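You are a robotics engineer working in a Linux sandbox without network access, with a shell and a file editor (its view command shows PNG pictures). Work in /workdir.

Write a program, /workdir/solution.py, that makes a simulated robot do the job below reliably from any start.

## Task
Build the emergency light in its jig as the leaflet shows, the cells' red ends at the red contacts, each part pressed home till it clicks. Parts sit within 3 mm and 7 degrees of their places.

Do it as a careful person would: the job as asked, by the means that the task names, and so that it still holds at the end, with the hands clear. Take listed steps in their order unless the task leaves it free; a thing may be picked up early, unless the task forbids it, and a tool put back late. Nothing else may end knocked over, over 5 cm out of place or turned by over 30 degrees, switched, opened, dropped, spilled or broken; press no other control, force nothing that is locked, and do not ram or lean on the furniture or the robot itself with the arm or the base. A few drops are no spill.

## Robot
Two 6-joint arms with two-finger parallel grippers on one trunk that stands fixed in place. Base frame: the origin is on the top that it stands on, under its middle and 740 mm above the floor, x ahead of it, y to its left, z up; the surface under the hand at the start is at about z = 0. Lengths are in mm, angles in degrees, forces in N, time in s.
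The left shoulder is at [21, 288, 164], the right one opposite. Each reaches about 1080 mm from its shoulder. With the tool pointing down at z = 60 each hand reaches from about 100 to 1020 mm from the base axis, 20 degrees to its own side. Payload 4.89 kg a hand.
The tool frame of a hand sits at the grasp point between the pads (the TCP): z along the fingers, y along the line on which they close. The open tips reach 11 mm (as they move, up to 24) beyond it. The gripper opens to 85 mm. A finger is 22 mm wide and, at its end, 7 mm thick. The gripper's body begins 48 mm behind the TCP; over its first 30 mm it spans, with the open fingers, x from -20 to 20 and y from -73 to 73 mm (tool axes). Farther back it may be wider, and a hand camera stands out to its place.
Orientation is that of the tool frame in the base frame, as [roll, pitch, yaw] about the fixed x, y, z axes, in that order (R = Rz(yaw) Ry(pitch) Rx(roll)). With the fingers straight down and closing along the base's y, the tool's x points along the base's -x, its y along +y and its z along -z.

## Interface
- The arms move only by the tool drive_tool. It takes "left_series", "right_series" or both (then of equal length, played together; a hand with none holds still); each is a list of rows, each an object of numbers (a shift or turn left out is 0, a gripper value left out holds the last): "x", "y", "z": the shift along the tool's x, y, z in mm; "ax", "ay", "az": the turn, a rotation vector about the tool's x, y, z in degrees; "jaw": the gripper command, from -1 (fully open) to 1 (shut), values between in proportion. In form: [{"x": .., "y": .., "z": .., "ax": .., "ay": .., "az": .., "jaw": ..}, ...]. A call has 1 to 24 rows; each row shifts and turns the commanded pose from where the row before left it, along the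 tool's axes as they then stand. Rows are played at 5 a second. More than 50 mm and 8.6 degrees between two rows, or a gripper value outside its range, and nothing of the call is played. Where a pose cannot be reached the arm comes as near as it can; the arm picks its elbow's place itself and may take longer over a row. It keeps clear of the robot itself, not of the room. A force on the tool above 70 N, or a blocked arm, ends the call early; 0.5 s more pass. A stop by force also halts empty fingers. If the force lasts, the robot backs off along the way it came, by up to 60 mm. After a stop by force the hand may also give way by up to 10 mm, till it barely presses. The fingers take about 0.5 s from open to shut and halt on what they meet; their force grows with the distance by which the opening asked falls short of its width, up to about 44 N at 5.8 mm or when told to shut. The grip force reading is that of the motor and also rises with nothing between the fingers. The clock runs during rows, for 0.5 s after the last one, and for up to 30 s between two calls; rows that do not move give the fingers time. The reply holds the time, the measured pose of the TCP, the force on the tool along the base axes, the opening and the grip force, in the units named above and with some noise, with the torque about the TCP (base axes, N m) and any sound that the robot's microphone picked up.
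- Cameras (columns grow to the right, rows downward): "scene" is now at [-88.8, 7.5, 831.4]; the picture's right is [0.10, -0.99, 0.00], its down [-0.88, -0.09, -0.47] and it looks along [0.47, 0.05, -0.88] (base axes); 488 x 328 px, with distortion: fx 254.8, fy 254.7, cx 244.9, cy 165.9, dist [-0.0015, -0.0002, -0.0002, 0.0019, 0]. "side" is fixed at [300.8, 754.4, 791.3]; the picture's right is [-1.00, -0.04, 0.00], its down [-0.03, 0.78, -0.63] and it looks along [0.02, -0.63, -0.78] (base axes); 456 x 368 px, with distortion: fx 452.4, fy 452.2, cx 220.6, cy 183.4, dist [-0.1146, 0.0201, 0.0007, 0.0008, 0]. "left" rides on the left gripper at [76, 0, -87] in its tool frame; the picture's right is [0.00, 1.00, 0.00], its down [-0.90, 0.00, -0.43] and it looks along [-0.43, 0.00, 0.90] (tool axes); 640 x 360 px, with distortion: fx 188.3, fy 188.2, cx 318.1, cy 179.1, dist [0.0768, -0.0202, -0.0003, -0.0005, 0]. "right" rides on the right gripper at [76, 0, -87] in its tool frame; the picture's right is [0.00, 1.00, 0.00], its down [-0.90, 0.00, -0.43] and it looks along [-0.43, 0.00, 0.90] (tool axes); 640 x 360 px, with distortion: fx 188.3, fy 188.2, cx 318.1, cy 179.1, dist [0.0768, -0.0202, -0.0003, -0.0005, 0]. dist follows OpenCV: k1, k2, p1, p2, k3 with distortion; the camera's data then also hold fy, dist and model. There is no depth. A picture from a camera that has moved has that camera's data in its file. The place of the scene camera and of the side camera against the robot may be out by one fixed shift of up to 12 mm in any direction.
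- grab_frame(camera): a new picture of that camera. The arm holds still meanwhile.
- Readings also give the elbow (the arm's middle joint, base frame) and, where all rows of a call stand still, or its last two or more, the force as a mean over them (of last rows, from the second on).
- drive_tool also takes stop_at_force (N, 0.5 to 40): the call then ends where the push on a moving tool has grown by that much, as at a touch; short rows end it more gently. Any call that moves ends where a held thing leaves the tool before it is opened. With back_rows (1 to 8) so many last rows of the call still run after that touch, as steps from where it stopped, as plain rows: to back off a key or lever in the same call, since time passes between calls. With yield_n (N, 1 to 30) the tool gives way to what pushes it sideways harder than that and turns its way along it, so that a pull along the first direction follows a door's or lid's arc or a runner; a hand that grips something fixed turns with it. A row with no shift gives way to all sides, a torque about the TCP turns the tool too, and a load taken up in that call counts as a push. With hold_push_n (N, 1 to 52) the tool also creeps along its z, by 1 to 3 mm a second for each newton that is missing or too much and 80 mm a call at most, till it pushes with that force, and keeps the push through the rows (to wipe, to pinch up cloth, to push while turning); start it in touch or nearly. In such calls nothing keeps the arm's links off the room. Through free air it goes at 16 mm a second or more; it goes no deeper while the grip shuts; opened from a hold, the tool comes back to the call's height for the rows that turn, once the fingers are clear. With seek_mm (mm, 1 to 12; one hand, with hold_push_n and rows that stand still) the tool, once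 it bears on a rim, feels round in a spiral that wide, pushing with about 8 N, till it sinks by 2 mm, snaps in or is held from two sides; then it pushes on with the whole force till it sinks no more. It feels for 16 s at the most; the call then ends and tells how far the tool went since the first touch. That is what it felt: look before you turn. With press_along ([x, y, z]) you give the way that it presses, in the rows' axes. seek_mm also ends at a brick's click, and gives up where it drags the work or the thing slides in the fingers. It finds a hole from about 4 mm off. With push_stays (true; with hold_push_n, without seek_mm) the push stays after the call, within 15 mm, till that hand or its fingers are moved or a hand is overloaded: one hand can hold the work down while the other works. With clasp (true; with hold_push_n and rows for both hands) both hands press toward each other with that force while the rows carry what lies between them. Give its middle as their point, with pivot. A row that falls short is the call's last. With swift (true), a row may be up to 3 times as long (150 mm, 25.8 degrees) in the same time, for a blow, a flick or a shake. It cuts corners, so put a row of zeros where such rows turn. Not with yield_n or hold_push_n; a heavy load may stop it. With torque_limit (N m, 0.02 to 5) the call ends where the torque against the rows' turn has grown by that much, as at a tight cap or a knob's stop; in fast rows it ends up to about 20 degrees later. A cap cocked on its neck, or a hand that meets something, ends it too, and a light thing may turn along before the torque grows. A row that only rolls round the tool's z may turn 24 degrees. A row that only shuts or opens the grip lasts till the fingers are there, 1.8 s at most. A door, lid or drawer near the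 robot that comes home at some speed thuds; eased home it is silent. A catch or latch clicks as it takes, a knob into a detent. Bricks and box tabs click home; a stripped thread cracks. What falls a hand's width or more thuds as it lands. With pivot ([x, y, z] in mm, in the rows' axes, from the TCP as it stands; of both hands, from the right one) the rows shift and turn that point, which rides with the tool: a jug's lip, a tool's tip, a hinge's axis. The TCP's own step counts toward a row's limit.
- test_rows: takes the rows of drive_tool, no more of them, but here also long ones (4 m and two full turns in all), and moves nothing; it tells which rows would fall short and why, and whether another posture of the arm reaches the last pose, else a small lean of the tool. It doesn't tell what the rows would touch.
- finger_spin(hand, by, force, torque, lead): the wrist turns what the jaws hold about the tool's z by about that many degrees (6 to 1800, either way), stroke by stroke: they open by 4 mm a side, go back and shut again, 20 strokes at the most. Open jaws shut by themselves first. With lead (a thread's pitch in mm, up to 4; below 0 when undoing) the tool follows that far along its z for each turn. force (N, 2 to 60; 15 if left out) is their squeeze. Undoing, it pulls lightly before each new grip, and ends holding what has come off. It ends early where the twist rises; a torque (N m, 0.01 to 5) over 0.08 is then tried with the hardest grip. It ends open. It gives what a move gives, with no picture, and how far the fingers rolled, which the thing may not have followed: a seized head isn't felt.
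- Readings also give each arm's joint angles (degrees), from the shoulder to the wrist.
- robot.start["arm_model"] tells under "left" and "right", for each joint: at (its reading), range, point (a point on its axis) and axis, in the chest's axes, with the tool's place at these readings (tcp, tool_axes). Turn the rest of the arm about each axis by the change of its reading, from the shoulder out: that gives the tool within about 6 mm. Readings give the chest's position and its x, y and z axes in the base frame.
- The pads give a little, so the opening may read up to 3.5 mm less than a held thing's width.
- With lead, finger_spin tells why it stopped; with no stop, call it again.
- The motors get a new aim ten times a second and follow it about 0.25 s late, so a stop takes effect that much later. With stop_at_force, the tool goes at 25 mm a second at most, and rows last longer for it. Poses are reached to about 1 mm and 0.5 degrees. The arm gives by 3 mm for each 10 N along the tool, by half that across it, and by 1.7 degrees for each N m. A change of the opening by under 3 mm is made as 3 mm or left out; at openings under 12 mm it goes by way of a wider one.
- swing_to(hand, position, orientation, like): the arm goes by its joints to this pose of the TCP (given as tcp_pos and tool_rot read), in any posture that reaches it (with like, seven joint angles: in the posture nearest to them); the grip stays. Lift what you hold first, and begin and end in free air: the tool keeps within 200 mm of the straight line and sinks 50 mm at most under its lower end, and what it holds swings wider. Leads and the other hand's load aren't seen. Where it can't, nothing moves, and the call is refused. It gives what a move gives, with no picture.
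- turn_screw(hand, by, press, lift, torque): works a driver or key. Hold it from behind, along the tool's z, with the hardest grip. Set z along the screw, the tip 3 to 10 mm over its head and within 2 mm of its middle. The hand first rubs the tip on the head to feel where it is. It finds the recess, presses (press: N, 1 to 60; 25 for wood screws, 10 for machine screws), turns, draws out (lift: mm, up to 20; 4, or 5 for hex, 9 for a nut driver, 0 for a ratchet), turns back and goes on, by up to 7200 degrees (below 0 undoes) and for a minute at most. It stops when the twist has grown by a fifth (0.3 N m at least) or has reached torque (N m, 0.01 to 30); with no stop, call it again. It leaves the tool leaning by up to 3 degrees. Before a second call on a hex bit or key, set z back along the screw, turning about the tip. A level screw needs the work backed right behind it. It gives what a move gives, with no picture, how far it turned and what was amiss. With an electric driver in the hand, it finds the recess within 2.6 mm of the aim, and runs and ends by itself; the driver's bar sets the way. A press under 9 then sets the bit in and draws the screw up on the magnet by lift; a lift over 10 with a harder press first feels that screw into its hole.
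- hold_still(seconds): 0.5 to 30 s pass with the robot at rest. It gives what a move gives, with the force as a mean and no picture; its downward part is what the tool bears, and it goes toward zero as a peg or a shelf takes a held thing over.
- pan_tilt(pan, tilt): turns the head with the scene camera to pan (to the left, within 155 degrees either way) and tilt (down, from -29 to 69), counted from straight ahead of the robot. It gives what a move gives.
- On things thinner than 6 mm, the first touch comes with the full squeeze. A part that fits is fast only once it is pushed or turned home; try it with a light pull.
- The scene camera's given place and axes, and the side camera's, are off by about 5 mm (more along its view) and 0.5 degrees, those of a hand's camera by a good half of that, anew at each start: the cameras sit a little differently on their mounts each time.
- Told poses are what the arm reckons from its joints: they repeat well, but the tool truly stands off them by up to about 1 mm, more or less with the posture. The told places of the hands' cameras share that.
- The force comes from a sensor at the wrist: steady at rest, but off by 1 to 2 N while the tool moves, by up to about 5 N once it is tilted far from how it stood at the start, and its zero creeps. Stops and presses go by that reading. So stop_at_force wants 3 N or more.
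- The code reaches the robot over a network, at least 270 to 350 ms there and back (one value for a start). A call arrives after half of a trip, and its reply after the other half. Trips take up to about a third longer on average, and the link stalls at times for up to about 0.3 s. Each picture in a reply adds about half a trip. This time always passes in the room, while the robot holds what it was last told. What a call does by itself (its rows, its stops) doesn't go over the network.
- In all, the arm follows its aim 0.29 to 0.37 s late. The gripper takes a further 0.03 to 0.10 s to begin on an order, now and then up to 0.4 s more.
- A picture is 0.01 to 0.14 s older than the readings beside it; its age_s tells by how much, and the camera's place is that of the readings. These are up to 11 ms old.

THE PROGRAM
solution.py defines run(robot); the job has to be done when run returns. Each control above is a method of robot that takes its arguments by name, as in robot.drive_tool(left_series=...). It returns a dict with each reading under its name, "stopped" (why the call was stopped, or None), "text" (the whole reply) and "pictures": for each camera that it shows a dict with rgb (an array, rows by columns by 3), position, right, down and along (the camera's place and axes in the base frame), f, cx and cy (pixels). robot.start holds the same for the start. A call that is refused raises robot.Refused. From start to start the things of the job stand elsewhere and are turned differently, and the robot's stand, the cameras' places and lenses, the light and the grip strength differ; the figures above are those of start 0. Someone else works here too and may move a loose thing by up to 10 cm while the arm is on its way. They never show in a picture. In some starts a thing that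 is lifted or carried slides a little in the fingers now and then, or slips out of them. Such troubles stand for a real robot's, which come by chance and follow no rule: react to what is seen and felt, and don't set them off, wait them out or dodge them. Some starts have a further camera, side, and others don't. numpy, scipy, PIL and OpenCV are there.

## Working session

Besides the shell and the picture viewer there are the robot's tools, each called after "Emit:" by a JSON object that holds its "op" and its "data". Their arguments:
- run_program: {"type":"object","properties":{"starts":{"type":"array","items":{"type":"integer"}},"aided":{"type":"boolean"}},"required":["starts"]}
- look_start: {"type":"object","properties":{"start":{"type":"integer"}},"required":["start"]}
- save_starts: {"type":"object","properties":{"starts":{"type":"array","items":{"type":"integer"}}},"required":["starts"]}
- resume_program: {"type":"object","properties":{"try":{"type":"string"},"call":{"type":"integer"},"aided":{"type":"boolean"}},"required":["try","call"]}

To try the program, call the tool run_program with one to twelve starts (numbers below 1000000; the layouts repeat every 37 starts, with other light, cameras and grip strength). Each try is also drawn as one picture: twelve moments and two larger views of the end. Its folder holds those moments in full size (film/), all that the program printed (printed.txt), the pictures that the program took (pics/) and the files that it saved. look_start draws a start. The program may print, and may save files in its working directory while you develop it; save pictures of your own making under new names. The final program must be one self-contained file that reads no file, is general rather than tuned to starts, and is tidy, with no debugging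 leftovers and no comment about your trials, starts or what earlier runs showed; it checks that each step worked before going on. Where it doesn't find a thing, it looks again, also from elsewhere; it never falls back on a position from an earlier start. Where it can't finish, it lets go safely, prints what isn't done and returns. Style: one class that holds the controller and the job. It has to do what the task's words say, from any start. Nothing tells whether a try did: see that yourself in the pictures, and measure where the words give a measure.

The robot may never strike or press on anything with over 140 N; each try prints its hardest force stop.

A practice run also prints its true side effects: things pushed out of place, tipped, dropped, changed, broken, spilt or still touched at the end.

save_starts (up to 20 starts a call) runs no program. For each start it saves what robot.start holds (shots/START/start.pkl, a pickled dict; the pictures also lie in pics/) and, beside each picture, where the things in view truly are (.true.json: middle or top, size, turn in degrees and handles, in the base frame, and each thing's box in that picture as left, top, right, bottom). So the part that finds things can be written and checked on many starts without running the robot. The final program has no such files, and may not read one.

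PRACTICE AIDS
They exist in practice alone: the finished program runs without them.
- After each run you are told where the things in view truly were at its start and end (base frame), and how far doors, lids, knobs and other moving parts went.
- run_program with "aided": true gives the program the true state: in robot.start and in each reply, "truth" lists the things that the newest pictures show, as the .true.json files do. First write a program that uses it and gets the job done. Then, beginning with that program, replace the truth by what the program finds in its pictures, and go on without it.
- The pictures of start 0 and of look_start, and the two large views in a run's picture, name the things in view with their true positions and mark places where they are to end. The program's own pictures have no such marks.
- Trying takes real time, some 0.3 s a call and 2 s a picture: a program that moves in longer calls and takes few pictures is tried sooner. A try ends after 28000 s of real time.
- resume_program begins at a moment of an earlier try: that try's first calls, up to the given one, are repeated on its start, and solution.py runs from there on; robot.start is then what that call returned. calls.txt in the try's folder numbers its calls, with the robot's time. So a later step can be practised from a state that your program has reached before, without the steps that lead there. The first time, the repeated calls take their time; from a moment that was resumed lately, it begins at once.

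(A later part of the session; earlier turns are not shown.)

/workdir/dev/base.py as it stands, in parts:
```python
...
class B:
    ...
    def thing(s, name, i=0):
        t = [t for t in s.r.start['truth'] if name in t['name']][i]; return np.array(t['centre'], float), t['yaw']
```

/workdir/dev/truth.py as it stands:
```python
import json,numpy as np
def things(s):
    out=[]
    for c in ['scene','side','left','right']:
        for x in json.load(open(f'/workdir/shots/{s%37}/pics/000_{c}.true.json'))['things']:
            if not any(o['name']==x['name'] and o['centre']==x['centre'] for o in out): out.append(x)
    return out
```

View /workdir/pics/a.png

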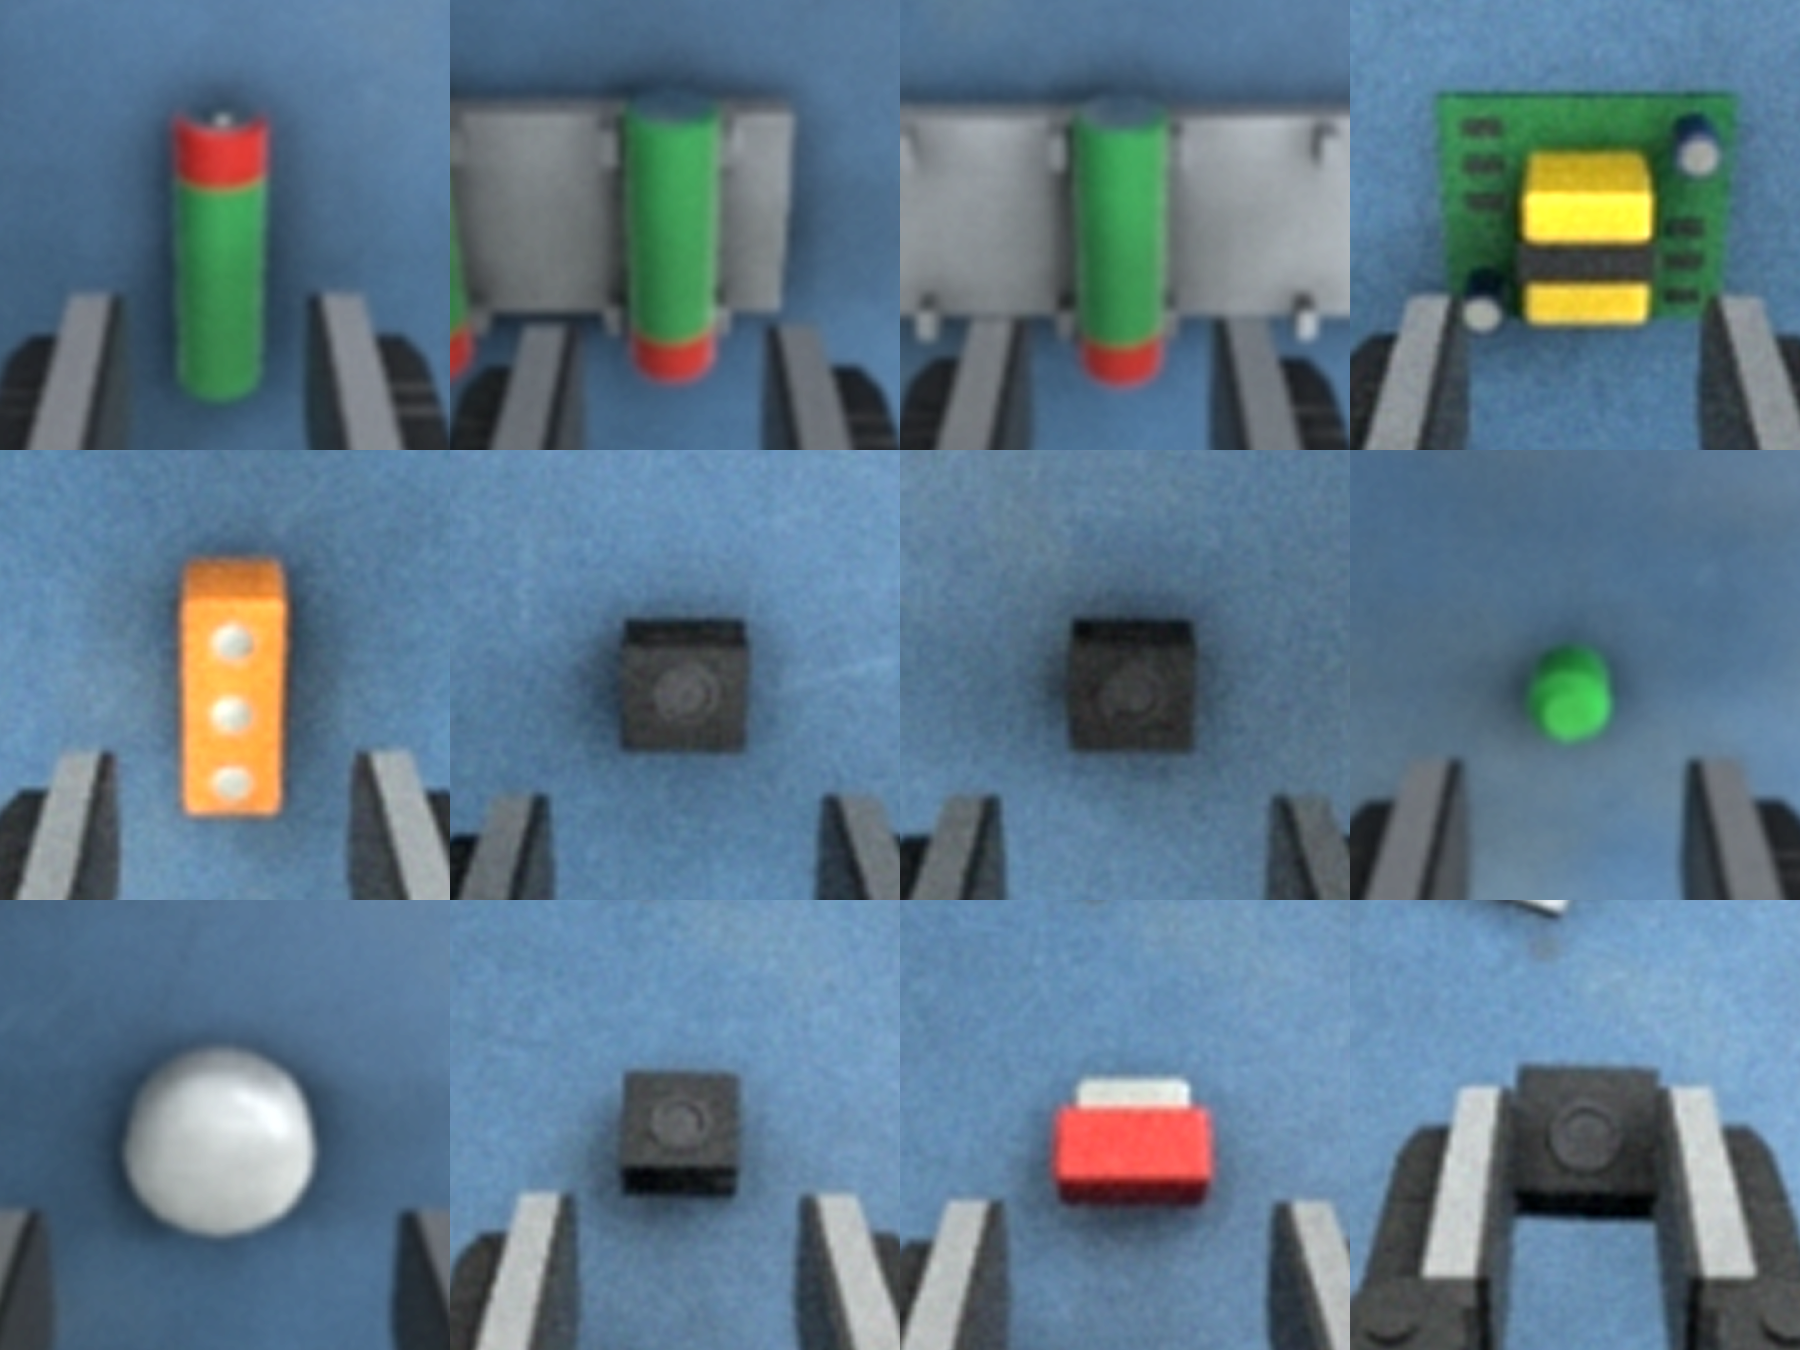

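```bash
cd /workdir/dev; mkdir -p src; cat > src/a_head.py <<'E'
"""Builds the emergency light in its jig, following the leaflet.

The hand cameras find every thing by fitting a small solid model of it. Each part is then carried to
its seat by whichever hand can do so, if need be by way of a free spot on the bench, and is pressed
till it clicks. Lengths are in mm and angles in degrees; poses are 4 x 4 matrices in the base frame.
"""
import itertools
from types import SimpleNamespace as Record

import cv2
import numpy as np
from scipy.spatial.transform import Rotation

HANDS = ('left', 'right')
OTHER = {'left': 'right', 'right': 'left'}
SIDE = {'left': -1, 'right': 1}
UPPER_ARM, FOREARM, OFFSET, WRIST, FLANGE = 425., 392., 134., 100., 242.
UP = np.array([0., 0., 1.])
STILL = {'x': 0.}
inv, norm = np.linalg.inv, np.linalg.norm


def pose(x=0., y=0., z=0., yaw=0., pitch=0., roll=0.):
    T = np.eye(4)
    T[:3, :3] = Rotation.from_euler('xyz', [roll, pitch, yaw], degrees=True).as_matrix()
    T[:3, 3] = x, y, z
    return T


def apply(T, points):
    return np.asarray(points) @ T[:3, :3].T + T[:3, 3]


def shifted(T, by):
    T = T.copy()
    T[:3, 3] += by
    return T


def tip_reach(width):
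    """How far the fingertips stand beyond the TCP at this opening."""
    return 24 - 57.15 * (1 - np.sqrt(1 - (width / 114.3 - .087) ** 2))


def grasp(tips, yaw, width, tilt=0.):
    """The tool pose with the fingertips at a point. At yaw 0 they close along y; tilt raises the camera."""
    return pose(*tips, yaw, tilt) @ DOWN @ pose(z=-tip_reach(width))


def hand_spheres(width):
    """Spheres (x, y, z, radius) in the tool frame round fingers, linkage and camera, with their margins."""
    tip, half = tip_reach(width), width / 2
    finger = [(x, half + 3.5, tip - z, 4.7) for x in (-7.5, -3.75, 0, 3.75, 7.5) for z in (4.7, 8)]
    finger += [(x, half + 6.5, tip - z, 7.7) for x in (-5, 0, 5) for z in (14, 23, 32)]
    finger += [(x, half + y, tip - 47, 14) for x in (-8, 8) for y in (9, 21)]
    finger += [(0, half / 2 + 42, -42, 18), (0, 52 + half / 5, -62, 19), (0, half / 2 + 12, -50, 22)]
    finger = np.array(finger)
    return np.vstack([finger, finger * [1, -1, 1, 1], [(82, 0, -99, 29), (55, 0, -100, 19)]])


DOWN = pose(pitch=180)
MAST = np.array([(0, 0, 10, 54), (0, 0, 45, 54), (0, 0, 80, 42), (52, 0, 108, 32), (22, 0, 108, 34), (-20, 0, 108, 36),
                 (-65, 0, 108, 36)] + [(.14 * (120 - z), 0, z, 30) for z in range(150, 860, 40)], float)
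PARK = {'left': pose(420, 400, 430) @ DOWN, 'right': pose(400, -286, 430) @ DOWN}

E
cat > src/b_kinds.py <<'E'
# Each part is described as it sits in the housing, about the middle of its bounding box: x points away
# from the robot, y to the left, z up.
#   grip    the grasp that fits it: fingertips, closing direction, width and tilt
#   handle  middle and size of the block that the fingers may take
#   rests   how it can lie on the bench, the usual way first
#   turns   turns about z that leave it the same
#   mouth   the greatest height over its seat at which it can have entered its guides
#   caught  the height under which the guides hold it without the fingers
#   push    where the shut fingertips press it
def part(size, shapes, grip, rests, mouth, caught, handle=None, turns=(0, 180), push=None, clicks=True):
    return Record(size=np.array(size, float), shapes=shapes, grip=grasp(*grip), width=grip[2], rests=rests, turns=turns,
                  handle=np.array(handle or ((0, 0, 0), size), float), mouth=mouth, caught=caught,
                  push=push or [(0, 0, size[2] / 2)], clicks=clicks)


ROUND = tuple(range(0, 360, 30))
KINDS = {
    'grommet': part((20, 12, 19), [], ((0, 4.2, 1.5), -90, 20, -33), [pose(z=6, roll=90)], 12, 11),
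    'board': part((44, 50, 19), [], ((0, 0, -2.5), 0, 20), [pose(z=9.5)], 4.5, 3, ((0, 0, 2.75), (26, 20, 13.5))),
    'fuse': part((26, 12, 22), [], ((0, 4.2, 2), -90, 26, -33), [pose(z=6, roll=90)], 9.5, 4.5),
    'terminal': part((40, 16, 18), [], ((0, 0, -1), 0, 16), [pose(z=9)], 5, 3),
    'cell': part((50, 14, 14), [], ((0, 0, -5), 0, 14), [pose(z=7)], 8.5, 7, turns=(0,)),
    'strip': part((46, 290, 9), [], ((0, 0, -3), 90, 46), [pose(z=4.5)], 8, 1.5, push=[(0, 110, -2.5), (0, -110, -2.5)], clicks=False),
    'cap': part((13, 13, 13), [], ((0, 0, -2.5), 0, 13), [pose(z=6.5)], 5, 2.5, turns=ROUND),
    'dome': part((30, 30, 14), [], ((0, 0, -5.5), 0, 30), [pose(z=7)], 5, 3, turns=ROUND),
    'cover': part((74, 320, 34), [], ((0, 0, -4.5), 90, 56), [pose(z=17)], 6, 2.2, ((0, 0, 5.5), (56, 300, 23))),
    'rest': Record(size=np.array([40., 124, 12])),
    'stand': Record(size=np.array([44., 36, 12])),
}
STEPS = [('grommet', (0, 158.75, 14.5)), ('grommet', (0, -158.75, 14.5)),
         ('board', (0, 22, 16.5)), ('fuse', (0, 72, 15.5)), ('terminal', (0, 106, 13)),
         ('cell', (0, -35, 15)), ('cell', (0, -67, 15)), ('cell', (0, -99, 15)),
         ('strip', (0, 0, 36.5)),
         ('cap', (0, 0, 40.5)), ('dome', (0, 70, 41)), ('dome', (0, -70, 41)),
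         ('cover', (0, 0, 37))]
HOUSING_BOXES = [(pose(z=12), (74, 320, 24))] + [(pose(0, y, 20.5), (12, 12, 41)) for y in (-135, 135)]
JIG_BOXES = [(pose(x, y, 7.5), (28, 36, 15)) for x in (-37, 37) for y in (-160, 160)]
LEAFLET_BOXES = [(pose(24, 0, 115, pitch=-54), (330, 424, 60)), (pose(50, 0, 90), (96, 424, 180))]


E
cat > src/c_motion.py <<'E'
class Job:
    """The controller of the two arms and their cameras, and the assembly that it carries out."""

    class Setback(Exception):
        """A step went wrong in a way that a new look and a new attempt may put right."""

    def __init__(self, robot):
        self.robot = robot
        self.reading = robot.start
        chest = np.array(robot.start['chest position'])
        self.base = {hand: chest + robot.start['arm_model'][hand]['point'][0] for hand in HANDS}
        self.things = []
        self.housing = self.leaflet = None
        self.walls = []
        self.load = None
        self.clicked = False
        self.failed = set()

    # ---- The arms ----

    def tcp(self, hand):
        return pose(*self.reading[hand + '_tcp_pos'], *self.reading[hand + '_tool_rot'][::-1])

    def width(self, hand):
        return self.reading[hand + '_gripper_width']

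    def posture(self, hand, T):
        """Heading of the arm, radius of the wrist, height of the TCP and the three wrist angles."""
        wrist = T[:3, 3] - FLANGE * T[:3, 2] - self.base[hand]
        radius = np.sqrt(max(wrist[0] ** 2 + wrist[1] ** 2 - OFFSET ** 2, 1.))
        heading = np.degrees(np.arctan2(wrist[1], wrist[0]) - np.arctan2(SIDE[hand] * OFFSET, radius))
        angles = Rotation.from_matrix((pose(yaw=-heading) @ T @ DOWN)[:3, :3]).as_euler('YXZ', degrees=True)
        return np.r_[(heading + 180) % 360 - 180, radius, T[2, 3], angles]

    def links(self, hand, postures):
        """For each posture: the tool pose, spheres round the arm's links and whether the joints allow it."""
        S = np.atleast_2d(postures)
        heading, pitch = np.radians(S[:, 0]), np.radians(S[:, 3])
        out = np.c_[np.cos(heading), np.sin(heading), 0 * heading]
        across = SIDE[hand] * np.cross(UP, out)
        turn = Rotation.from_rotvec(np.outer(heading, UP)) * Rotation.from_euler('YXZ', S[:, 3:], degrees=True)
        T = np.tile(np.eye(4), (len(S), 1, 1))
        T[:, :3, :3] = turn.as_matrix() @ DOWN[:3, :3]
        shoulder, along = self.base[hand] + 0 * out, T[:, :3, 2]
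        height = S[:, 2] - FLANGE * along[:, 2] - shoulder[:, 2]
        a, b = S[:, 1] - WRIST * np.cos(pitch), height + WRIST * np.sin(pitch)
        span = np.hypot(a, b)
        rise = np.arctan2(b, a) + np.arccos(np.clip((UPPER_ARM ** 2 + span ** 2 - FOREARM ** 2) / (2 * UPPER_ARM * span), -1, 1))
        elbow = shoulder + UPPER_ARM * (out * np.cos(rise)[:, None] + np.outer(np.sin(rise), UP))
        wrist = shoulder + out * a[:, None] + np.outer(b, UP)
        centre = shoulder + out * S[:, 1:2] + np.outer(height, UP) + OFFSET * across
        T[:, :3, 3] = centre + FLANGE * along
        slope = np.degrees(np.arctan2(b - UPPER_ARM * np.sin(rise), a - UPPER_ARM * np.cos(rise)))
        bend = (90 - slope) % 360 - S[:, 3]
        allowed = ((abs(S[:, 0]) < 166) & (S[:, 1] > 60) & (span > 135) & (span < 795) & (rise < np.pi)
                   & (bend > -62) & (bend < 268) & (abs(S[:, 4]) < 72) & (abs(S[:, 5]) < 170))
        spheres = [(shoulder + UP * z, r) for z, r in ((-150, 76), (-110, 68), (-70, 62), (-25, 62), (20, 62))]
        spheres += [(shoulder + across * d, 62) for d in (55, 105, 155)]
        spheres += [(shoulder + (elbow - shoulder) * t + across * 138, 53) for t in np.linspace(.12, .9, 8)]
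        spheres += [(elbow + across * d, 58) for d in (20, 80, 145)]
        spheres += [(elbow + (wrist - elbow) * t + across * 7, 41) for t in np.linspace(.12, .92, 9)]
        spheres += [(wrist + across * d, 43) for d in (-12, 35, 85, 134)] + [((wrist + across * OFFSET + centre) / 2, 43)]
        spheres += [(centre + along * d, 43) for d in (-20, 20, 60, 95, 130, 158)]
        return T, np.stack([np.c_[p, np.full(len(S), r)] for p, r in spheres], 1), allowed

    def obstacles(self, without=(), housing=True):
        """Everything that stands on the bench or round it, as boxes: inverse poses and half sizes."""
        boxes = [(thing.pose, KINDS[thing.name].size) for thing in self.things if not any(thing is t for t in without)]
        if self.housing is not None:
            boxes += [(self.housing @ T, size) for T, size in JIG_BOXES + HOUSING_BOXES * housing]
        if self.leaflet is not None:
            boxes += [(self.leaflet @ T, np.add(size, 16)) for T, size in LEAFLET_BOXES]
        boxes += self.walls + [(pose(z=-100), (4000, 4000, 200))]
        return inv([T for T, _ in boxes]), np.array([size for _, size in boxes]) / 2

    @staticmethod
    def box_gaps(spheres, boxes):
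        frames, halves = boxes
        local = np.einsum('bij,...j->...bi', frames[:, :3, :3], spheres[..., :3]) + frames[:, :3, 3]
        beyond = abs(local) - halves
        return norm(np.maximum(beyond, 0), axis=-1) + np.minimum(beyond.max(-1), 0) - spheres[..., 3:]

    def clearance(self, hand, postures, width, boxes, load=None, other=None):
        """For each posture, the room left over the safe distance: to the things, and to the robot itself."""
        def gap(a, b):
            return (norm(a[:, :, None, :3] - b[:, None, :, :3], axis=3) - a[:, :, None, 3] - b[:, None, :, 3]).min((1, 2))

        def carried(local):
            centres = np.einsum('nij,mj->nmi', T[:, :3, :3], local[:, :3]) + T[:, None, :3, 3]
            return np.concatenate([centres, np.tile(local[:, 3:], (len(T), 1, 1))], 2)

        T, arm, allowed = self.links(hand, postures)
        idle = self.links(OTHER[hand], self.posture(OTHER[hand], self.tcp(OTHER[hand]) if other is None else other))
        idle = np.concatenate([idle[1], [[(*idle[0][0, :3, 3], 45)]]], 1)
        tool = carried(hand_spheres(width))
        moving = np.concatenate([arm[:, 5:], tool], 1)
        room = np.minimum(self.box_gaps(tool, boxes).min((1, 2)), self.box_gaps(arm[:, 5:], boxes).min((1, 2)) - 10)
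        body = np.min([gap(moving[:, 23:], arm[:, :16]) - 16, gap(moving[:, 32:], arm[:, 19:28]), gap(moving, idle) - 22,
                       gap(moving, MAST[None]) * 4], axis=0)
        if load is not None:
            cargo = carried(load)
            room = np.minimum(room, self.box_gaps(cargo, boxes).min((1, 2)))
            body = np.min([body, 4 * gap(cargo, arm[:, :16]) + 20, 4 * gap(cargo, idle) + 20, 4 * gap(cargo, MAST[None]) + 20], axis=0)
        return np.where(allowed, room, -1e3), body

    def sweep(self, hand, a, b, step=45., turn=8.):
        """Postures from a to b, spaced so that each pair of them makes one row."""
        T = self.links(hand, np.linspace(a, b, 13))[0]
        length = 12 * norm(np.diff(T[:, :3, 3], axis=0), axis=1).max()
        angle = 12 * np.degrees(Rotation.from_matrix(T[:-1, :3, :3].transpose(0, 2, 1) @ T[1:, :3, :3]).magnitude().max())
        return np.linspace(a, b, 1 + int(np.ceil(max(length / step, angle / turn, 1))))

    def routes(self, hand, start, goal, width, load=None, without=(), other=None):
        """Free ways between two tool poses, lowest first, each as the postures at its corners."""
        boxes = self.obstacles(without)
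        a, b = self.posture(hand, start), self.posture(hand, goal)
        room, body = self.clearance(hand, [a, b], width, boxes, load, other)
        if room[1] < -1 or body[1] < -1:
            return

        def free(u, v, need_room, need_body):
            gaps = self.clearance(hand, self.sweep(hand, u, v, 14., 5.), width, boxes, load, other)
            return gaps[0].min() >= need_room and gaps[1].min() >= need_body

        def exits(end, i, height):
            for out, round_ in ((0, 0), (110, 0), (0, -12 * SIDE[hand]), (60, -24 * SIDE[hand])):
                lifted = end + [round_, out, 0, 0, 0, 0]
                lifted[2] = height
                if free(end, lifted, min(room[i], 1) - 1.5, min(body[i], 20) - 4) and free(lifted, lifted, 10, 12):
                    return lifted

        for rise in (0, 18, 36, 60, 100, 160, 240, 330):
            height = max(a[2], b[2]) + rise
            u, v = exits(a, 0, height), exits(b, 1, height)
            if u is None or v is None or height > 520:
                continue
            middle = (u + v) / 2
            need_body = min(24, self.clearance(hand, [u, v], width, boxes, load, other)[1].min() - 4)
            for vias in ([], [np.r_[middle[0], 430, height, middle[3:]]], [np.r_[u[:3], v[3:]]], [np.r_[v[:3], u[3:]]],
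                         [np.r_[-25 * -SIDE[hand], 420, height, 0, 0, end[5]] for end in (u, v)]):
                corners = [u, *vias, v]
                if all(free(p, q, 9, need_body) for p, q in zip(corners, corners[1:])):
                    yield [a, *corners, b]
                    break

    @staticmethod
    def rows(poses):
        steps = [inv(a) @ b for a, b in zip(poses, poses[1:])]
        values = [np.r_[s[:3, 3], Rotation.from_matrix(s[:3, :3]).as_rotvec(degrees=True)] for s in steps]
        return [dict(zip(('x', 'y', 'z', 'ax', 'ay', 'az'), map(float, v))) for v in values]

    @staticmethod
    def line(a, b, step):
        move, spin = b[:3, 3] - a[:3, 3], Rotation.from_matrix(a[:3, :3].T @ b[:3, :3]).as_rotvec()
        count = int(np.ceil(max(norm(move) / step, np.degrees(norm(spin)) / 7, 1)))
        poses = [shifted(a, move * i / count) for i in range(count + 1)]
        for i, T in enumerate(poses):
            T[:3, :3] = a[:3, :3] @ Rotation.from_rotvec(spin * i / count).as_matrix()
        return poses

    def drive(self, hand, rows, **options):
        """Plays the rows and tells whether they ran to their end."""
        for i in range(0, len(rows), 24):
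            self.reading = self.robot.drive_tool(**{hand + '_series': rows[i:i + 24]}, **options)
            self.clicked |= any('heard' in line and 'snap' in line for line in self.reading['text'].splitlines())
            if self.reading['stopped'] or 'out of reach' in self.reading['text']:
                return False
        return True

    def move(self, hand, T, step=20., **options):
        return self.drive(hand, self.rows(self.line(self.tcp(hand), T, step)) + [STILL], **options)

    def grip(self, hand, width):
        self.drive(hand, [{'jaw': float(np.clip(1 - width / 42.5, -1, 1))}])
        return self.width(hand)

    def in_reach(self, hand, poses):
        poses = [poses[i] for i in np.unique(np.linspace(0, len(poses) - 1, 25).round().astype(int))]
        try:
            return 'fall short' not in self.robot.test_rows(**{hand + '_series': self.rows(poses)})['text']
        except self.robot.Refused:
            return False

    def travel(self, hand, goal, opening=None, then=()):
        """Takes the hand through free air to a pose, if it can get there and on to the poses in `then`."""
        width = max(self.width(hand), opening or 0)
        load = self.load.spheres if self.load and self.load.hand == hand else None
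        without = [self.load.thing] if self.load else []
        for corners in itertools.islice(self.routes(hand, self.tcp(hand), goal, width, load, without), 3):
            legs = [self.links(hand, self.sweep(hand, a, b))[0] for a, b in zip(corners, corners[1:]) if abs(a - b).max() > .3]
            if not self.in_reach(hand, [self.tcp(hand), *(T for leg in legs for T in leg[1:]), goal, *then]):
                continue
            rows = [row for leg in legs for row in self.rows(leg) + [STILL]] or [STILL]
            if opening is not None:
                rows[0] = dict(rows[0], jaw=float(1 - opening / 42.5))
            if not self.drive(hand, rows):
                raise self.Setback(f'the {hand} hand was stopped on its way')
            return True
        return False

    def park(self, hand):
        if norm(self.tcp(hand)[:3, 3] - PARK[hand][:3, 3]) > 15 and not self.travel(hand, PARK[hand]):
            raise self.Setback(f'the {hand} hand finds no way clear of the bench')

E
cat > src/e_plan.py <<'E'
    # ---- Choosing grasps ----

    @staticmethod
    def cargo_spheres(kind, grip):
        """Small spheres over the underside and the edges of a held part, in the tool frame."""
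        axes = [np.linspace(2 - s / 2, s / 2 - 2, int(min(s / 14 + 2, 14))) for s in kind.size[:2]]
        points = np.array(list(itertools.product(*axes, (2 - kind.size[2] / 2, kind.size[2] / 2 - 2))))
        return np.c_[apply(inv(grip), points), np.full(len(points), 2.)]

    @staticmethod
    def standoff(T):
        """The pose from which the camera sees what the fingers will take at T."""
        return shifted(T @ pose(z=-34), UP * 8)

    def strain(self, hand, T, opening, boxes):
        """How awkward it is to bring the fingers to T and lift them again; None if they cannot."""
        poses = [T, self.line(T, self.standoff(T), 22.)[1], self.standoff(T), shifted(T, UP * 12), shifted(T, UP * 30)]
        postures = np.array([self.posture(hand, P) for P in poses])
        if not self.links(hand, postures)[2].all():
            return None
        room, body = self.clearance(hand, postures, opening, boxes, other=PARK[OTHER[hand]])
        if room.min() < 0 or body.min() < 0:
            return None
        return (max(0., 26 - body.min()) * 4 + abs(postures[0, 1] - 420) / 15 + abs(postures[0, 5]) / 25
                + max(0., abs(postures[0, 5]) - 155))

    def take_cost(self, hand, T, width, boxes):
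        """The strain of a grasp at T and the widest opening that has room there, or None."""
        for spare, penalty in ((12, 0), (7, 12)):
            cost = self.strain(hand, T, width + spare, boxes)
            if cost is not None:
                return cost + penalty, width + spare

    def beside(self, thing):
        """The obstacles to a grasp of this thing: all but itself and the rest that a cell may lie on."""
        under = [t for t in self.things if t.name == 'rest' and thing.name == 'cell' and thing.pose[2, 3] > 10]
        return self.obstacles([thing, *under])

    def seatings(self, name, seat):
        """For each hand and each of the two fitting grasps, the easiest way to hold a part in its seat."""
        kind, ways = KINDS[name], {}
        boxes = self.obstacles([t for t in self.things if t.seated], housing=False)
        for hand, flip, turn in itertools.product(HANDS, (0, 180), (0, 180)[:len(kind.turns)]):
            target = seat @ pose(yaw=turn)
            cost = self.strain(hand, self.housing @ target @ pose(yaw=flip) @ kind.grip, kind.width + 8, boxes)
            if cost is not None and cost < ways.get((hand, flip), (np.inf,))[0]:
                ways[hand, flip] = cost, target
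        return ways

    def fittings(self, name, at, boxes, seatings):
        """Plans that take a part from the pose `at` straight into its seat, easiest first."""
        kind, plans = KINDS[name], []
        for (hand, flip), (cost, target) in seatings.items():
            grip = pose(yaw=flip) @ kind.grip
            for turn in (t for t in kind.turns if t < 180):
                T = at @ pose(yaw=turn) @ grip
                take = self.take_cost(hand, T, kind.width, boxes) if T[2, 2] < -.4 else None
                if take:
                    plans.append(Record(hand=hand, turn=turn, grip=grip, width=kind.width, opening=take[1], target=target,
                                        final=True, cost=cost + take[0], key=(hand, flip, turn)))
        return sorted(plans, key=lambda plan: plan.cost)

    def holds(self, thing):
        """Grasps that can lift a thing from where it lies, easiest first."""
        kind, boxes, holds = KINDS[thing.name], self.beside(thing), []
        middle, size = apply(thing.pose, kind.handle[0]), kind.handle[1]
        axes = thing.pose[:3, :3].T
        bottom = middle[2] - size[np.argmax(abs(axes[:, 2]))] / 2
        level = [i for i in range(3) if abs(axes[i, 2]) < .3]
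        for i, j in itertools.permutations(level, 2):
            spins = kind.turns if len(kind.turns) > 2 and 2 not in level else (0, 180)
            slides = [s for s in (0, 40, -40, 80, -80, 115, -115) if s == 0 or abs(s) < size[j] / 2 - 20]
            if size[i] > (45 if thing.name == 'cell' else 60) or (len(spins) > 2 and i > j):
                continue
            for hand, spin, slide, tilt in itertools.product(HANDS, spins, slides, (0, 20, -20, 38, -38, 55)):
                yaw, lean = np.degrees(np.arctan2(axes[i, 1], axes[i, 0])) - 90 + spin, 11 * np.sin(np.radians(tilt))
                tips = np.r_[(middle + axes[j] * slide)[:2], bottom + 1.8 + abs(lean)] + pose(yaw=yaw)[:3, 0] * -lean
                T = grasp(tips, yaw, size[i], tilt)
                take = self.take_cost(hand, T, size[i], boxes)
                if take:
                    holds.append(Record(hand=hand, turn=0, grip=inv(thing.pose) @ T, width=size[i], opening=take[1], final=False,
                                        cost=take[0] + abs(tilt) / 3 + abs(slide) / 4, key=(hand, i, spin, slide, tilt)))
        return sorted(holds, key=lambda hold: hold.cost)

    def free_spots(self, thing):
        """Clear places on the bench to put a thing down, the handiest first."""
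        spots = np.array([(x, y, 6, 0) for x in range(170, 600, 30) for y in range(-450, 481, 30)], float)
        frames, halves = self.obstacles([thing])
        room = self.box_gaps(spots, (frames[:-1], halves[:-1])).min(1)
        size = np.sort(KINDS[thing.name].size)
        cost = (norm(spots[:, :2] - thing.pose[:2, 3], axis=1) + norm(spots[:, :2] - self.housing[:2, 3], axis=1)
                - 5 * np.minimum(room, 75))
        return [spots[i, :2] for i in np.argsort(cost) if room[i] > size[1] / 2 + 22
                and all(norm(spots[i, :2] - self.base[hand][:2]) > 250 for hand in HANDS)]

    def transfers(self, thing, seatings):
        """Plans that put a part down in the clear, turned so that a fitting grasp is easy."""
        kind, boxes, holds = KINDS[thing.name], self.obstacles([thing]), self.holds(thing)
        outline = self.cargo_spheres(kind, np.eye(4))
        for spot in self.free_spots(thing)[:60] if holds else ():
            plans = []
            for yaw in range(0, 360, 30):
                target = pose(*spot, 0, yaw) @ kind.rests[0]
                if self.box_gaps(np.c_[apply(target, outline[:, :3]), outline[:, 3]], (boxes[0][:-1], boxes[1][:-1])).min() < 15:
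                    continue
                onward = self.fittings(thing.name, target, boxes, seatings)[:1]
                for hold in holds[:8] if onward and onward[0].opening > kind.width + 8 else ():
                    cost = self.strain(hold.hand, target @ hold.grip, hold.opening, boxes)
                    if cost is not None:
                        cost += hold.cost + onward[0].cost + 10 * (hold.hand != onward[0].hand)
                        plans.append(Record(**{**vars(hold), 'target': target, 'cost': cost}))
            yield from sorted(plans, key=lambda plan: plan.cost)

    def plans(self, thing, seat):
        """The ways to get a part on toward its seat that have not failed yet, in the order of preference."""
        seatings = self.seatings(thing.name, seat)
        direct = self.fittings(thing.name, thing.pose, self.beside(thing), seatings)
        easy, hard = [p for p in direct if p.cost < 75], [p for p in direct if p.cost >= 75]
        for plan in itertools.chain(easy, self.transfers(thing, seatings), hard):
            if plan.key not in thing.failed:
                yield plan

E
cat > stub.py <<'E'
def from_truth(t):
    n = t['name']; c = t['centre']; yaw = t['yaw']
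    for key, name in [('grommet', 'grommet'), ('board', 'board'), ('red fuse', 'fuse'), ('terminal', 'terminal'), ('green cell', 'cell'), ('strip', 'strip'), ('cap', 'cap'), ('dome', 'dome'), ('cover', 'cover'), ('rest', 'rest'), ('stand', 'stand'), ('housing', 'housing'), ('leaflet', 'leaflet')]:
        if key in n: break
    else: return None, None
    if name in ('housing', 'leaflet'): return name, pose(c[0], c[1], 0, yaw + 90)
    if name == 'grommet' and t['tilt'] > 45: return name, pose(c[0], c[1], c[2], yaw + 90) @ pose(roll=90)
    if name == 'fuse' and t['tilt'] > 45: return name, pose(c[0], c[1], c[2], yaw + 270) @ pose(roll=90)
    z = c[2] if abs(c[2] - KINDS[name].size[2] / 2) > 1 else KINDS[name].size[2] / 2
    return name, pose(c[0], c[1], z, yaw + 90, -t['tilt'] if name == 'cell' else 0)
def wall_boxes(back, right): return [(pose(back + 100), (200, 4000, 4000)), (pose(0, right - 100), (4000, 200, 4000))]
E
cat > offline.py <<'E'
import sys,pickle,time
exec(''.join(open(f'src/{n}.py').read() for n in ['a_head','b_kinds','c_motion','e_plan'])+'\n\n'+open('stub.py').read())
from truth import things
def world(s,rng):
    st=pickle.load(open(f'../shots/{s}/start.pkl','rb')); j=Job(Record(start=st))
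    for h in HANDS: st[h+'_tcp_pos']=PARK[h][:3,3]; st[h+'_tool_rot']=[180,0,180]
    for t in things(s):
        n,T=from_truth(t)
        if n=='housing': j.housing=T
        elif n=='leaflet': j.leaflet=T
        else: j.things.append(Record(name=n,pose=T,seated=False,failed=set()))
    if j.housing is None:
        st_=[t for t in j.things if t.name=='stand']
        j.housing=pose(st_[0].pose[0,3]+5,st_[0].pose[1,3]-330) if st_ else pose(350,20)
    if not any(t.name=='stand' for t in j.things): j.things.append(Record(name='stand',pose=j.housing@pose(-5,330,6),seated=False))
    j.walls=wall_boxes(j.housing[0,3]+390,j.housing[1,3]-600)
    return j
if __name__=='__main__':
  for s in map(int,sys.argv[1:]):
    j=world(s,None); out=[]; t0=time.time()
    for name,seat in STEPS:
        c=[t for t in j.things if t.name==name and not t.seated]
        if not c: out.append(name+':-'); continue
        th=min(c,key=lambda t:norm(t.pose[:3,3]-apply(j.housing,seat))); txt=name[:4]+':'
        for k in range(3):
            for n,p in enumerate(j.plans(th,pose(*seat))):
                T=th.pose@pose(yaw=p.turn)@p.grip; G=(j.housing@p.target if p.final else p.target)@p.grip
                r1=next(j.routes(p.hand,PARK[p.hand],j.standoff(T),p.opening),None)
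                r2=next(j.routes(p.hand,shifted(T,UP*25),shifted(G,UP*25),p.width,j.cargo_spheres(KINDS[name],p.grip),[th]),None)
                if r1 and r2: break
                txt+='x' if not r1 else 'y'
                if n>5: p=None; break
            else: p=None
            if p is None: txt+='FAIL'+str(np.round(th.pose[:2,3])); break
            txt+=f'{p.hand[0]}{p.cost:.0f}'+('' if p.final else f'(t{p.key[4]})>')
            if p.final: break
            th.pose=p.target
        th.pose=j.housing@pose(*seat); th.seated=True; out.append(txt)
    print(s,' '.join(out),f'{time.time()-t0:.0f}s',flush=True)
E
export OMP_NUM_THREADS=1; timeout 500 python offline.py $(seq 0 2 36) > o1.txt & timeout 500 python offline.py $(seq 1 2 35) > o2.txt; wait; sort -n o1.txt o2.txt
```

```text
0 grom:l33(t38)>l12 grom:l38(t38)>xl29(t38)>xl29(t38)> boar:l8 fuse:l34(t20)>l18 term:l13 cell:r8 cell:r21 cell:r5 stri:l9 cap:l11 dome:r19 dome:xxxxxxxFAIL[ 244. -364.] cove:yyyyl36(t0)>yyyyl35(t0)>yyyyl35(t0)> 23s
1 grom:l25 grom:xr26 boar:xxl42(t38)>l20 fuse:l32(t0)>l9 term:l5 cell:xr26(t20)>r11 cell:r12 cell:r9 stri:r10 cap:- dome:l12 dome:r6 cove:yyyyr39(t-20)>yyyyr38(t-20)>yyyyr38(t-20)> 15s
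2 grom:l18(t0)>l8 grom:l45(t55)>xl25(t38)>xl26(t38)> boar:l9 fuse:l23(t0)>l15 term:l28 cell:r19 cell:r17 cell:r11 stri:l14 cap:l15 dome:l20(t20)>l4 dome:xxxl41(t-38)>l19 cove:yyyyl29(t0)>yyyyl29(t0)>yyyyl29(t0)> 25s
3 grom:l26(t0)>l16 grom:xr21(t20)>xr24(t20)>xr24(t20)> boar:l18 fuse:l20(t0)>l17 term:l10 cell:r8 cell:r19 cell:r8 stri:l45(t20)>r14 cap:- dome:l9 dome:r28(t20)>r10 cove:yyyyr23(t0)>yyyyr13(t0)>yyyyr13(t0)> 21s
4 grom:xl28(t0)>l14 grom:l31(t55)>xl28(t38)>l9 boar:l9 fuse:l21 term:l39(t38)>l13 cell:r12 cell:r11 cell:xr28(t38)>r13 stri:l13 cap:r16 dome:r45(t38)>l16 dome:r8 cove:yyyyl21(t0)>yyyyl20(t0)>yyyyl20(t0)> 19s
5 grom:l36(t38)>xl28(t38)>xl28(t38)> grom:xr38 boar:l12 fuse:l24(t0)>l14 term:l45(t55)>l22 cell:r10 cell:r18 cell:xxr33(t20)>r12 stri:l9 cap:- dome:r13 dome:r69(t55)>l37 cove:yyyyl20(t0)>yyyyl14(t0)>yyyyl14(t0)> 23s
6 grom:l23(t20)>l11 grom:l100 boar:l32(t20)>l10 fuse:l22 term:l16 cell:r10 cell:r6 cell:xr33(t20)>r14 stri:r9 cap:r41 dome:r41(t38)>l13 dome:r73 cove:yyyyr21(t0)>yyyyr15(t0)>yyyyr15(t0)> 17s
7 grom:l28(t38)>l10 grom:xl33(t38)>xxl27(t38)>xxl27(t38)> boar:l6 fuse:xl30(t38)>xl32(t55)>xl32(t55)> term:l10 cell:l20 cell:xxl63(t-38)>xr51 cell:r19 stri:l8 cap:r11 dome:l16 dome:r36(t38)>r16 cove:yyyyl22(t0)>yyyyl14(t0)>yyyyl14(t0)> 32s
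8 grom:l56(t38)>xl32(t0)>xl32(t0)> grom:l8 boar:l14 fuse:l40(t20)>l11 term:l13 cell:r13 cell:r9 cell:xr44(t38)>r15 stri:l14 cap:r10 dome:l5 dome:r5 cove:yyyyl26(t0)>yyyyl25(t0)>yyyyl25(t0)> 15s
9 grom:l11(t0)>l8 grom:l28(t38)>l6 boar:l5 fuse:l15 term:l12 cell:r14 cell:r17 cell:r14 stri:l8 cap:r21 dome:l34(t38)>l7 dome:l71 cove:yyyyl23(t0)>yyyyl18(t0)>yyyyl18(t0)> 14s
10 grom:l48(t38)>l7 grom:l11 boar:xxl39(t38)>l17 fuse:l15 term:l40(t38)>l21 cell:r17 cell:r13 cell:r109(t20)>r104(t20)>r104(t20)> stri:l7 cap:l15 dome:l26(t38)>l7 dome:l17 cove:yyyyl25(t0)>yyyyl21(t20)>yyyyl21(t20)> 20s
11 grom:l22(t0)>l13 grom:l11 boar:l43 fuse:l45(t38)>l22 term:l75(t55)>l23 cell:r15 cell:r11 cell:r5 stri:l34(t-38)>l15 cap:r11 dome:r16 dome:r39(t38)>r16 cove:yyyyl20(t0)>yyyyl14(t0)>yyyyl14(t0)> 16s
12 grom:l27(t0)>l17 grom:l33(t20)>xl25(t20)>xl25(t20)> boar:l25 fuse:xl28(t20)>xl21(t20)>xl21(t20)> term:l37(t38)>l15 cell:r8 cell:r13 cell:r19 stri:r9 cap:- dome:r38(t38)>r16 dome:xxxxxxxFAIL[ 254. -376.] cove:yyyyr35(t-20)>yyyyr36(t-20)>yyyyr36(t-20)> 31s
13 grom:l18(t0)>xl19(t0)>xl19(t0)> grom:l6 boar:l26(t20)>l6 fuse:l29(t38)>l14 term:l11 cell:r18 cell:r17 cell:r12 stri:l17 cap:l9 dome:l12 dome:r16 cove:yyyyl40(t-20)>yyyyl40(t-20)>yyyyl40(t-20)> 13s
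14 grom:l11 grom:l17(t0)>l9 boar:l59(t55)>l36 fuse:l15 term:l6 cell:r11 cell:r10 cell:r8 stri:l9 cap:- dome:l9 dome:xxxxr38(t38)>r16 cove:yyyyl23(t0)>yyyyl14(t0)>yyyyl14(t0)> 16s
15 grom:l11 grom:xl36(t38)>l9 boar:l10 fuse:l21 term:l13 cell:r13 cell:r10 cell:r16 stri:l10 cap:- dome:l4 dome:r22(t38)>r5 cove:yyyyl23(t0)>yyyyl13(t0)>yyyyl13(t0)> 14s
16 grom:l30(t0)>l13 grom:xl32(t55)>xl27(t38)>xl27(t38)> boar:l35(t38)>l17 fuse:l43(t38)>l20 term:l13 cell:r9 cell:r9 cell:r17 stri:l12 cap:r16 dome:xxxr45(t38)>xxxxxxxFAIL[ 230. -210.] dome:xxxxxxxFAIL[ 246. -378.] cove:yyyyl39(t-20)>yyyyl39(t-20)>yyyyl39(t-20)> 36s
17 grom:l18(t0)>l12 grom:xl28(t20)>l18 boar:xl29(t20)>l11 fuse:l18(t0)>l15 term:l14 cell:r12 cell:r6 cell:r17 stri:l13 cap:- dome:xxxxxr20 dome:r69(t55)>l35 cove:yyyyl39(t-20)>yyyyl39(t-20)>yyyyl39(t-20)> 21s
18 grom:l19(t0)>l11 grom:l29(t38)>xl21(t38)>xl21(t38)> boar:l11 fuse:l49(t38)>xl25(t38)>xl25(t38)> term:l16 cell:r13 cell:r9 cell:r17 stri:l11 cap:- dome:r44(t38)>l16 dome:xxxxxxxFAIL[ 274. -374.] cove:yyyyl39(t0)>yyyyl39(t-20)>yyyyl39(t-20)> 29s
19 grom:l48(t38)>l14 grommet:- boar:l13 fuse:l27(t20)>l12 term:l12 cell:r13 cell:r18 cell:r5 stri:l13 cap:r16 dome:l12 dome:r104(t38)>l92(t-38)>l92(t-38)> cove:yyyyl23(t-20)>yyyyl23(t-20)>yyyyl23(t-20)> 19s
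20 grom:xl23(t0)>l16 grom:xl34(t38)>xl25(t20)>xl25(t20)> boar:l11 fuse:r21 term:l32(t38)>l13 cell:r19 cell:xxr58 cell:r14 stri:r9 cap:r6 dome:r65(t55)>l30 dome:xxxxxxxFAIL[ 252. -381.] cove:yyyyr34(t0)>yyyyr35(t0)>yyyyr35(t0)> 32s
21 grom:l32(t38)>l16 grom:l15 boar:l43(t38)>l21 fuse:xl25(t38)>xl25(t38)>xl25(t38)> term:l7 cell:r7 cell:xr34(t38)>r14 cell:r11 stri:r8 cap:xxr35(t38)>r12 dome:r20 dome:r35(t38)>r14 cove:yyyyr22(t0)>yyyyr14(t0)>yyyyr14(t0)> 24s
22 grom:FAIL[415. 262.] grom:xl41(t20)>xl24(t0)>l15 boar:l26(t20)>l13 fuse:FAIL[480. 392.] term:xl55(t38)>l32 cell:l22 cell:r10 cell:xxxxr34(t20)>r12 stri:l19 cap:r11 dome:xxxxxxxFAIL[ 257. -266.] dome:r67(t55)>l36 cove:FAIL[411.  20.] 29s
23 grom:l29(t38)>xl28(t38)>xl28(t38)> grom:l17 boar:l38(t38)>l16 fuse:l29(t0)>l15 term:l13 cell:r19 cell:xr38(t38)>r17 cell:xxr64 stri:l15 cap:r8 dome:l20(t-20)>l2 dome:r6 cove:yyyyl22(t0)>yyyyl14(t0)>yyyyl14(t0)> 23s
24 grom:xl34(t38)>xl27(t38)>xl27(t38)> grom:l22(t0)>l14 boar:l17 fuse:l34 term:xl39 cell:r14 cell:r10 cell:xr47(t38)>r23 stri:r7 cap:- dome:r36(t38)>r18 dome:r39(t38)>r15 cove:yyyyl31(t0)>yyyyl24(t0)>yyyyl24(t0)> 24s
25 grom:l12 grom:l26(t0)>l12 boar:l36 fuse:l128(t55)>l17 term:l9 cell:r18 cell:r67(t55)>r38 cell:xr39(t38)>r20 stri:l14 cap:- dome:r15 dome:r5 cove:yyyyr41(t-20)>yyyyr41(t-20)>yyyyr41(t-20)> 12s
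26 grom:l29(t38)>l9 grom:l17(t0)>l6 boar:l15 fuse:l24(t0)>l15 term:l40(t55)>l18 cell:r15 cell:r12 cell:xxr39(t20)>r14 stri:l9 cap:l3 dome:l8 dome:r16 cove:yyyyl34(t0)>yyyyl33(t0)>yyyyl33(t0)> 14s
27 grom:l38(t38)>r10 grom:r13 boar:r11 fuse:xl32(t55)>l11 term:l8 cell:r6 cell:r14 cell:r16 stri:r13 cap:- dome:xxxxxxxFAIL[ 273. -385.] dome:r37(t38)>r13 cove:yyyyr25(t0)>yyyyr20(t20)>yyyyr20(t20)> 27s
28 grom:l12 grom:r28(t38)>r6 boar:l39(t38)>l20 fuse:l9 term:l9 cell:r12 cell:r7 cell:r19 stri:r6 cap:- dome:r16 dome:r5 cove:yyyyr24(t0)>yyyyr17(t0)>yyyyr17(t0)> 9s
29 grom:l10 grom:l11 boar:l16 fuse:l20 term:l42(t38)>l18 cell:r14 cell:r9 cell:r3 stri:r11 cap:l14 dome:l15 dome:r36(t38)>r16 cove:yyyyl23(t0)>yyyyl13(t0)>yyyyl13(t0)> 12s
30 grom:l31(t38)>l11 grom:xl85(t38)>xl13(t20)>xl13(t20)> boar:l16 fuse:l43(t38)>l10 term:l24 cell:r8 cell:r15 cell:r5 stri:l12 cap:- dome:l31(t38)>l8 dome:xxxxxxxFAIL[ 287. -339.] cove:yyyyl24(t0)>yyyyl23(t-20)>yyyyl23(t-20)> 25s
31 grom:l22(t0)>l13 grom:r9 boar:l16 fuse:l35(t-20)>l8 term:l42(t55)>l16 cell:r5 cell:r19 cell:r14 stri:r13 cap:- dome:r39(t38)>r19 dome:xxxxxxxFAIL[ 234. -369.] cove:yyyyr28(t0)>yyyyr28(t0)>yyyyr28(t0)> 22s
32 grom:l23(t0)>l14 grom:l34(t38)>l9 boar:l7 fuse:l39(t0)>l12 term:l109(t55)>l32 cell:r8 cell:r12 cell:r8 stri:r13 cap:- dome:l12 dome:r22(t20)>r9 cove:yyyyl42(t-38)>yyyyl42(t-20)>yyyyl42(t-20)> 13s
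33 grom:r29(t-20)>r14 grom:l34(t38)>l13 boar:l16 fuse:l33(t38)>l8 term:l35(t38)>l16 cell:r10 cell:xxxr106(t38)>r18 cell:r17 stri:r9 cap:r5 dome:r15 dome:xxxxxxxFAIL[ 243. -403.] cove:yyyyr31(t-20)>yyyyr32(t0)>yyyyr32(t0)> 28s
34 grom:l36(t0)>xl25(t20)>xl25(t20)> grom:l8 boar:l8 fuse:xl51(t55)>xl32(t38)>xl32(t55)> term:l55(t55)>l23 cell:r12 cell:r11 cell:r10 stri:r66(t38)>l31 cap:r19 dome:l4 dome:r6 cove:yyyyl22(t0)>yyyyl14(t0)>yyyyl14(t0)> 20s
35 grom:l27(t20)>l10 grom:xl24(t0)>l10 boar:l37(t38)>l15 fuse:l32(t38)>l12 term:l19 cell:r13 cell:r15 cell:r6 stri:r10 cap:r13 dome:l3 dome:xxxxxxr31 cove:yyyyl34(t0)>yyyyl35(t0)>yyyyl35(t0)> 19s
36 grom:l26(t38)>l11 grom:l22(t20)>l9 boar:l8 fuse:l35(t55)>l11 term:xxl52(t55)>l32 cell:r19 cell:r20 cell:r11 stri:l10 cap:l14 dome:r16 dome:xxxxxxxFAIL[ 252. -401.] cove:yyyyl22(t0)>yyyyl14(t0)>yyyyl14(t0)> 25s
```

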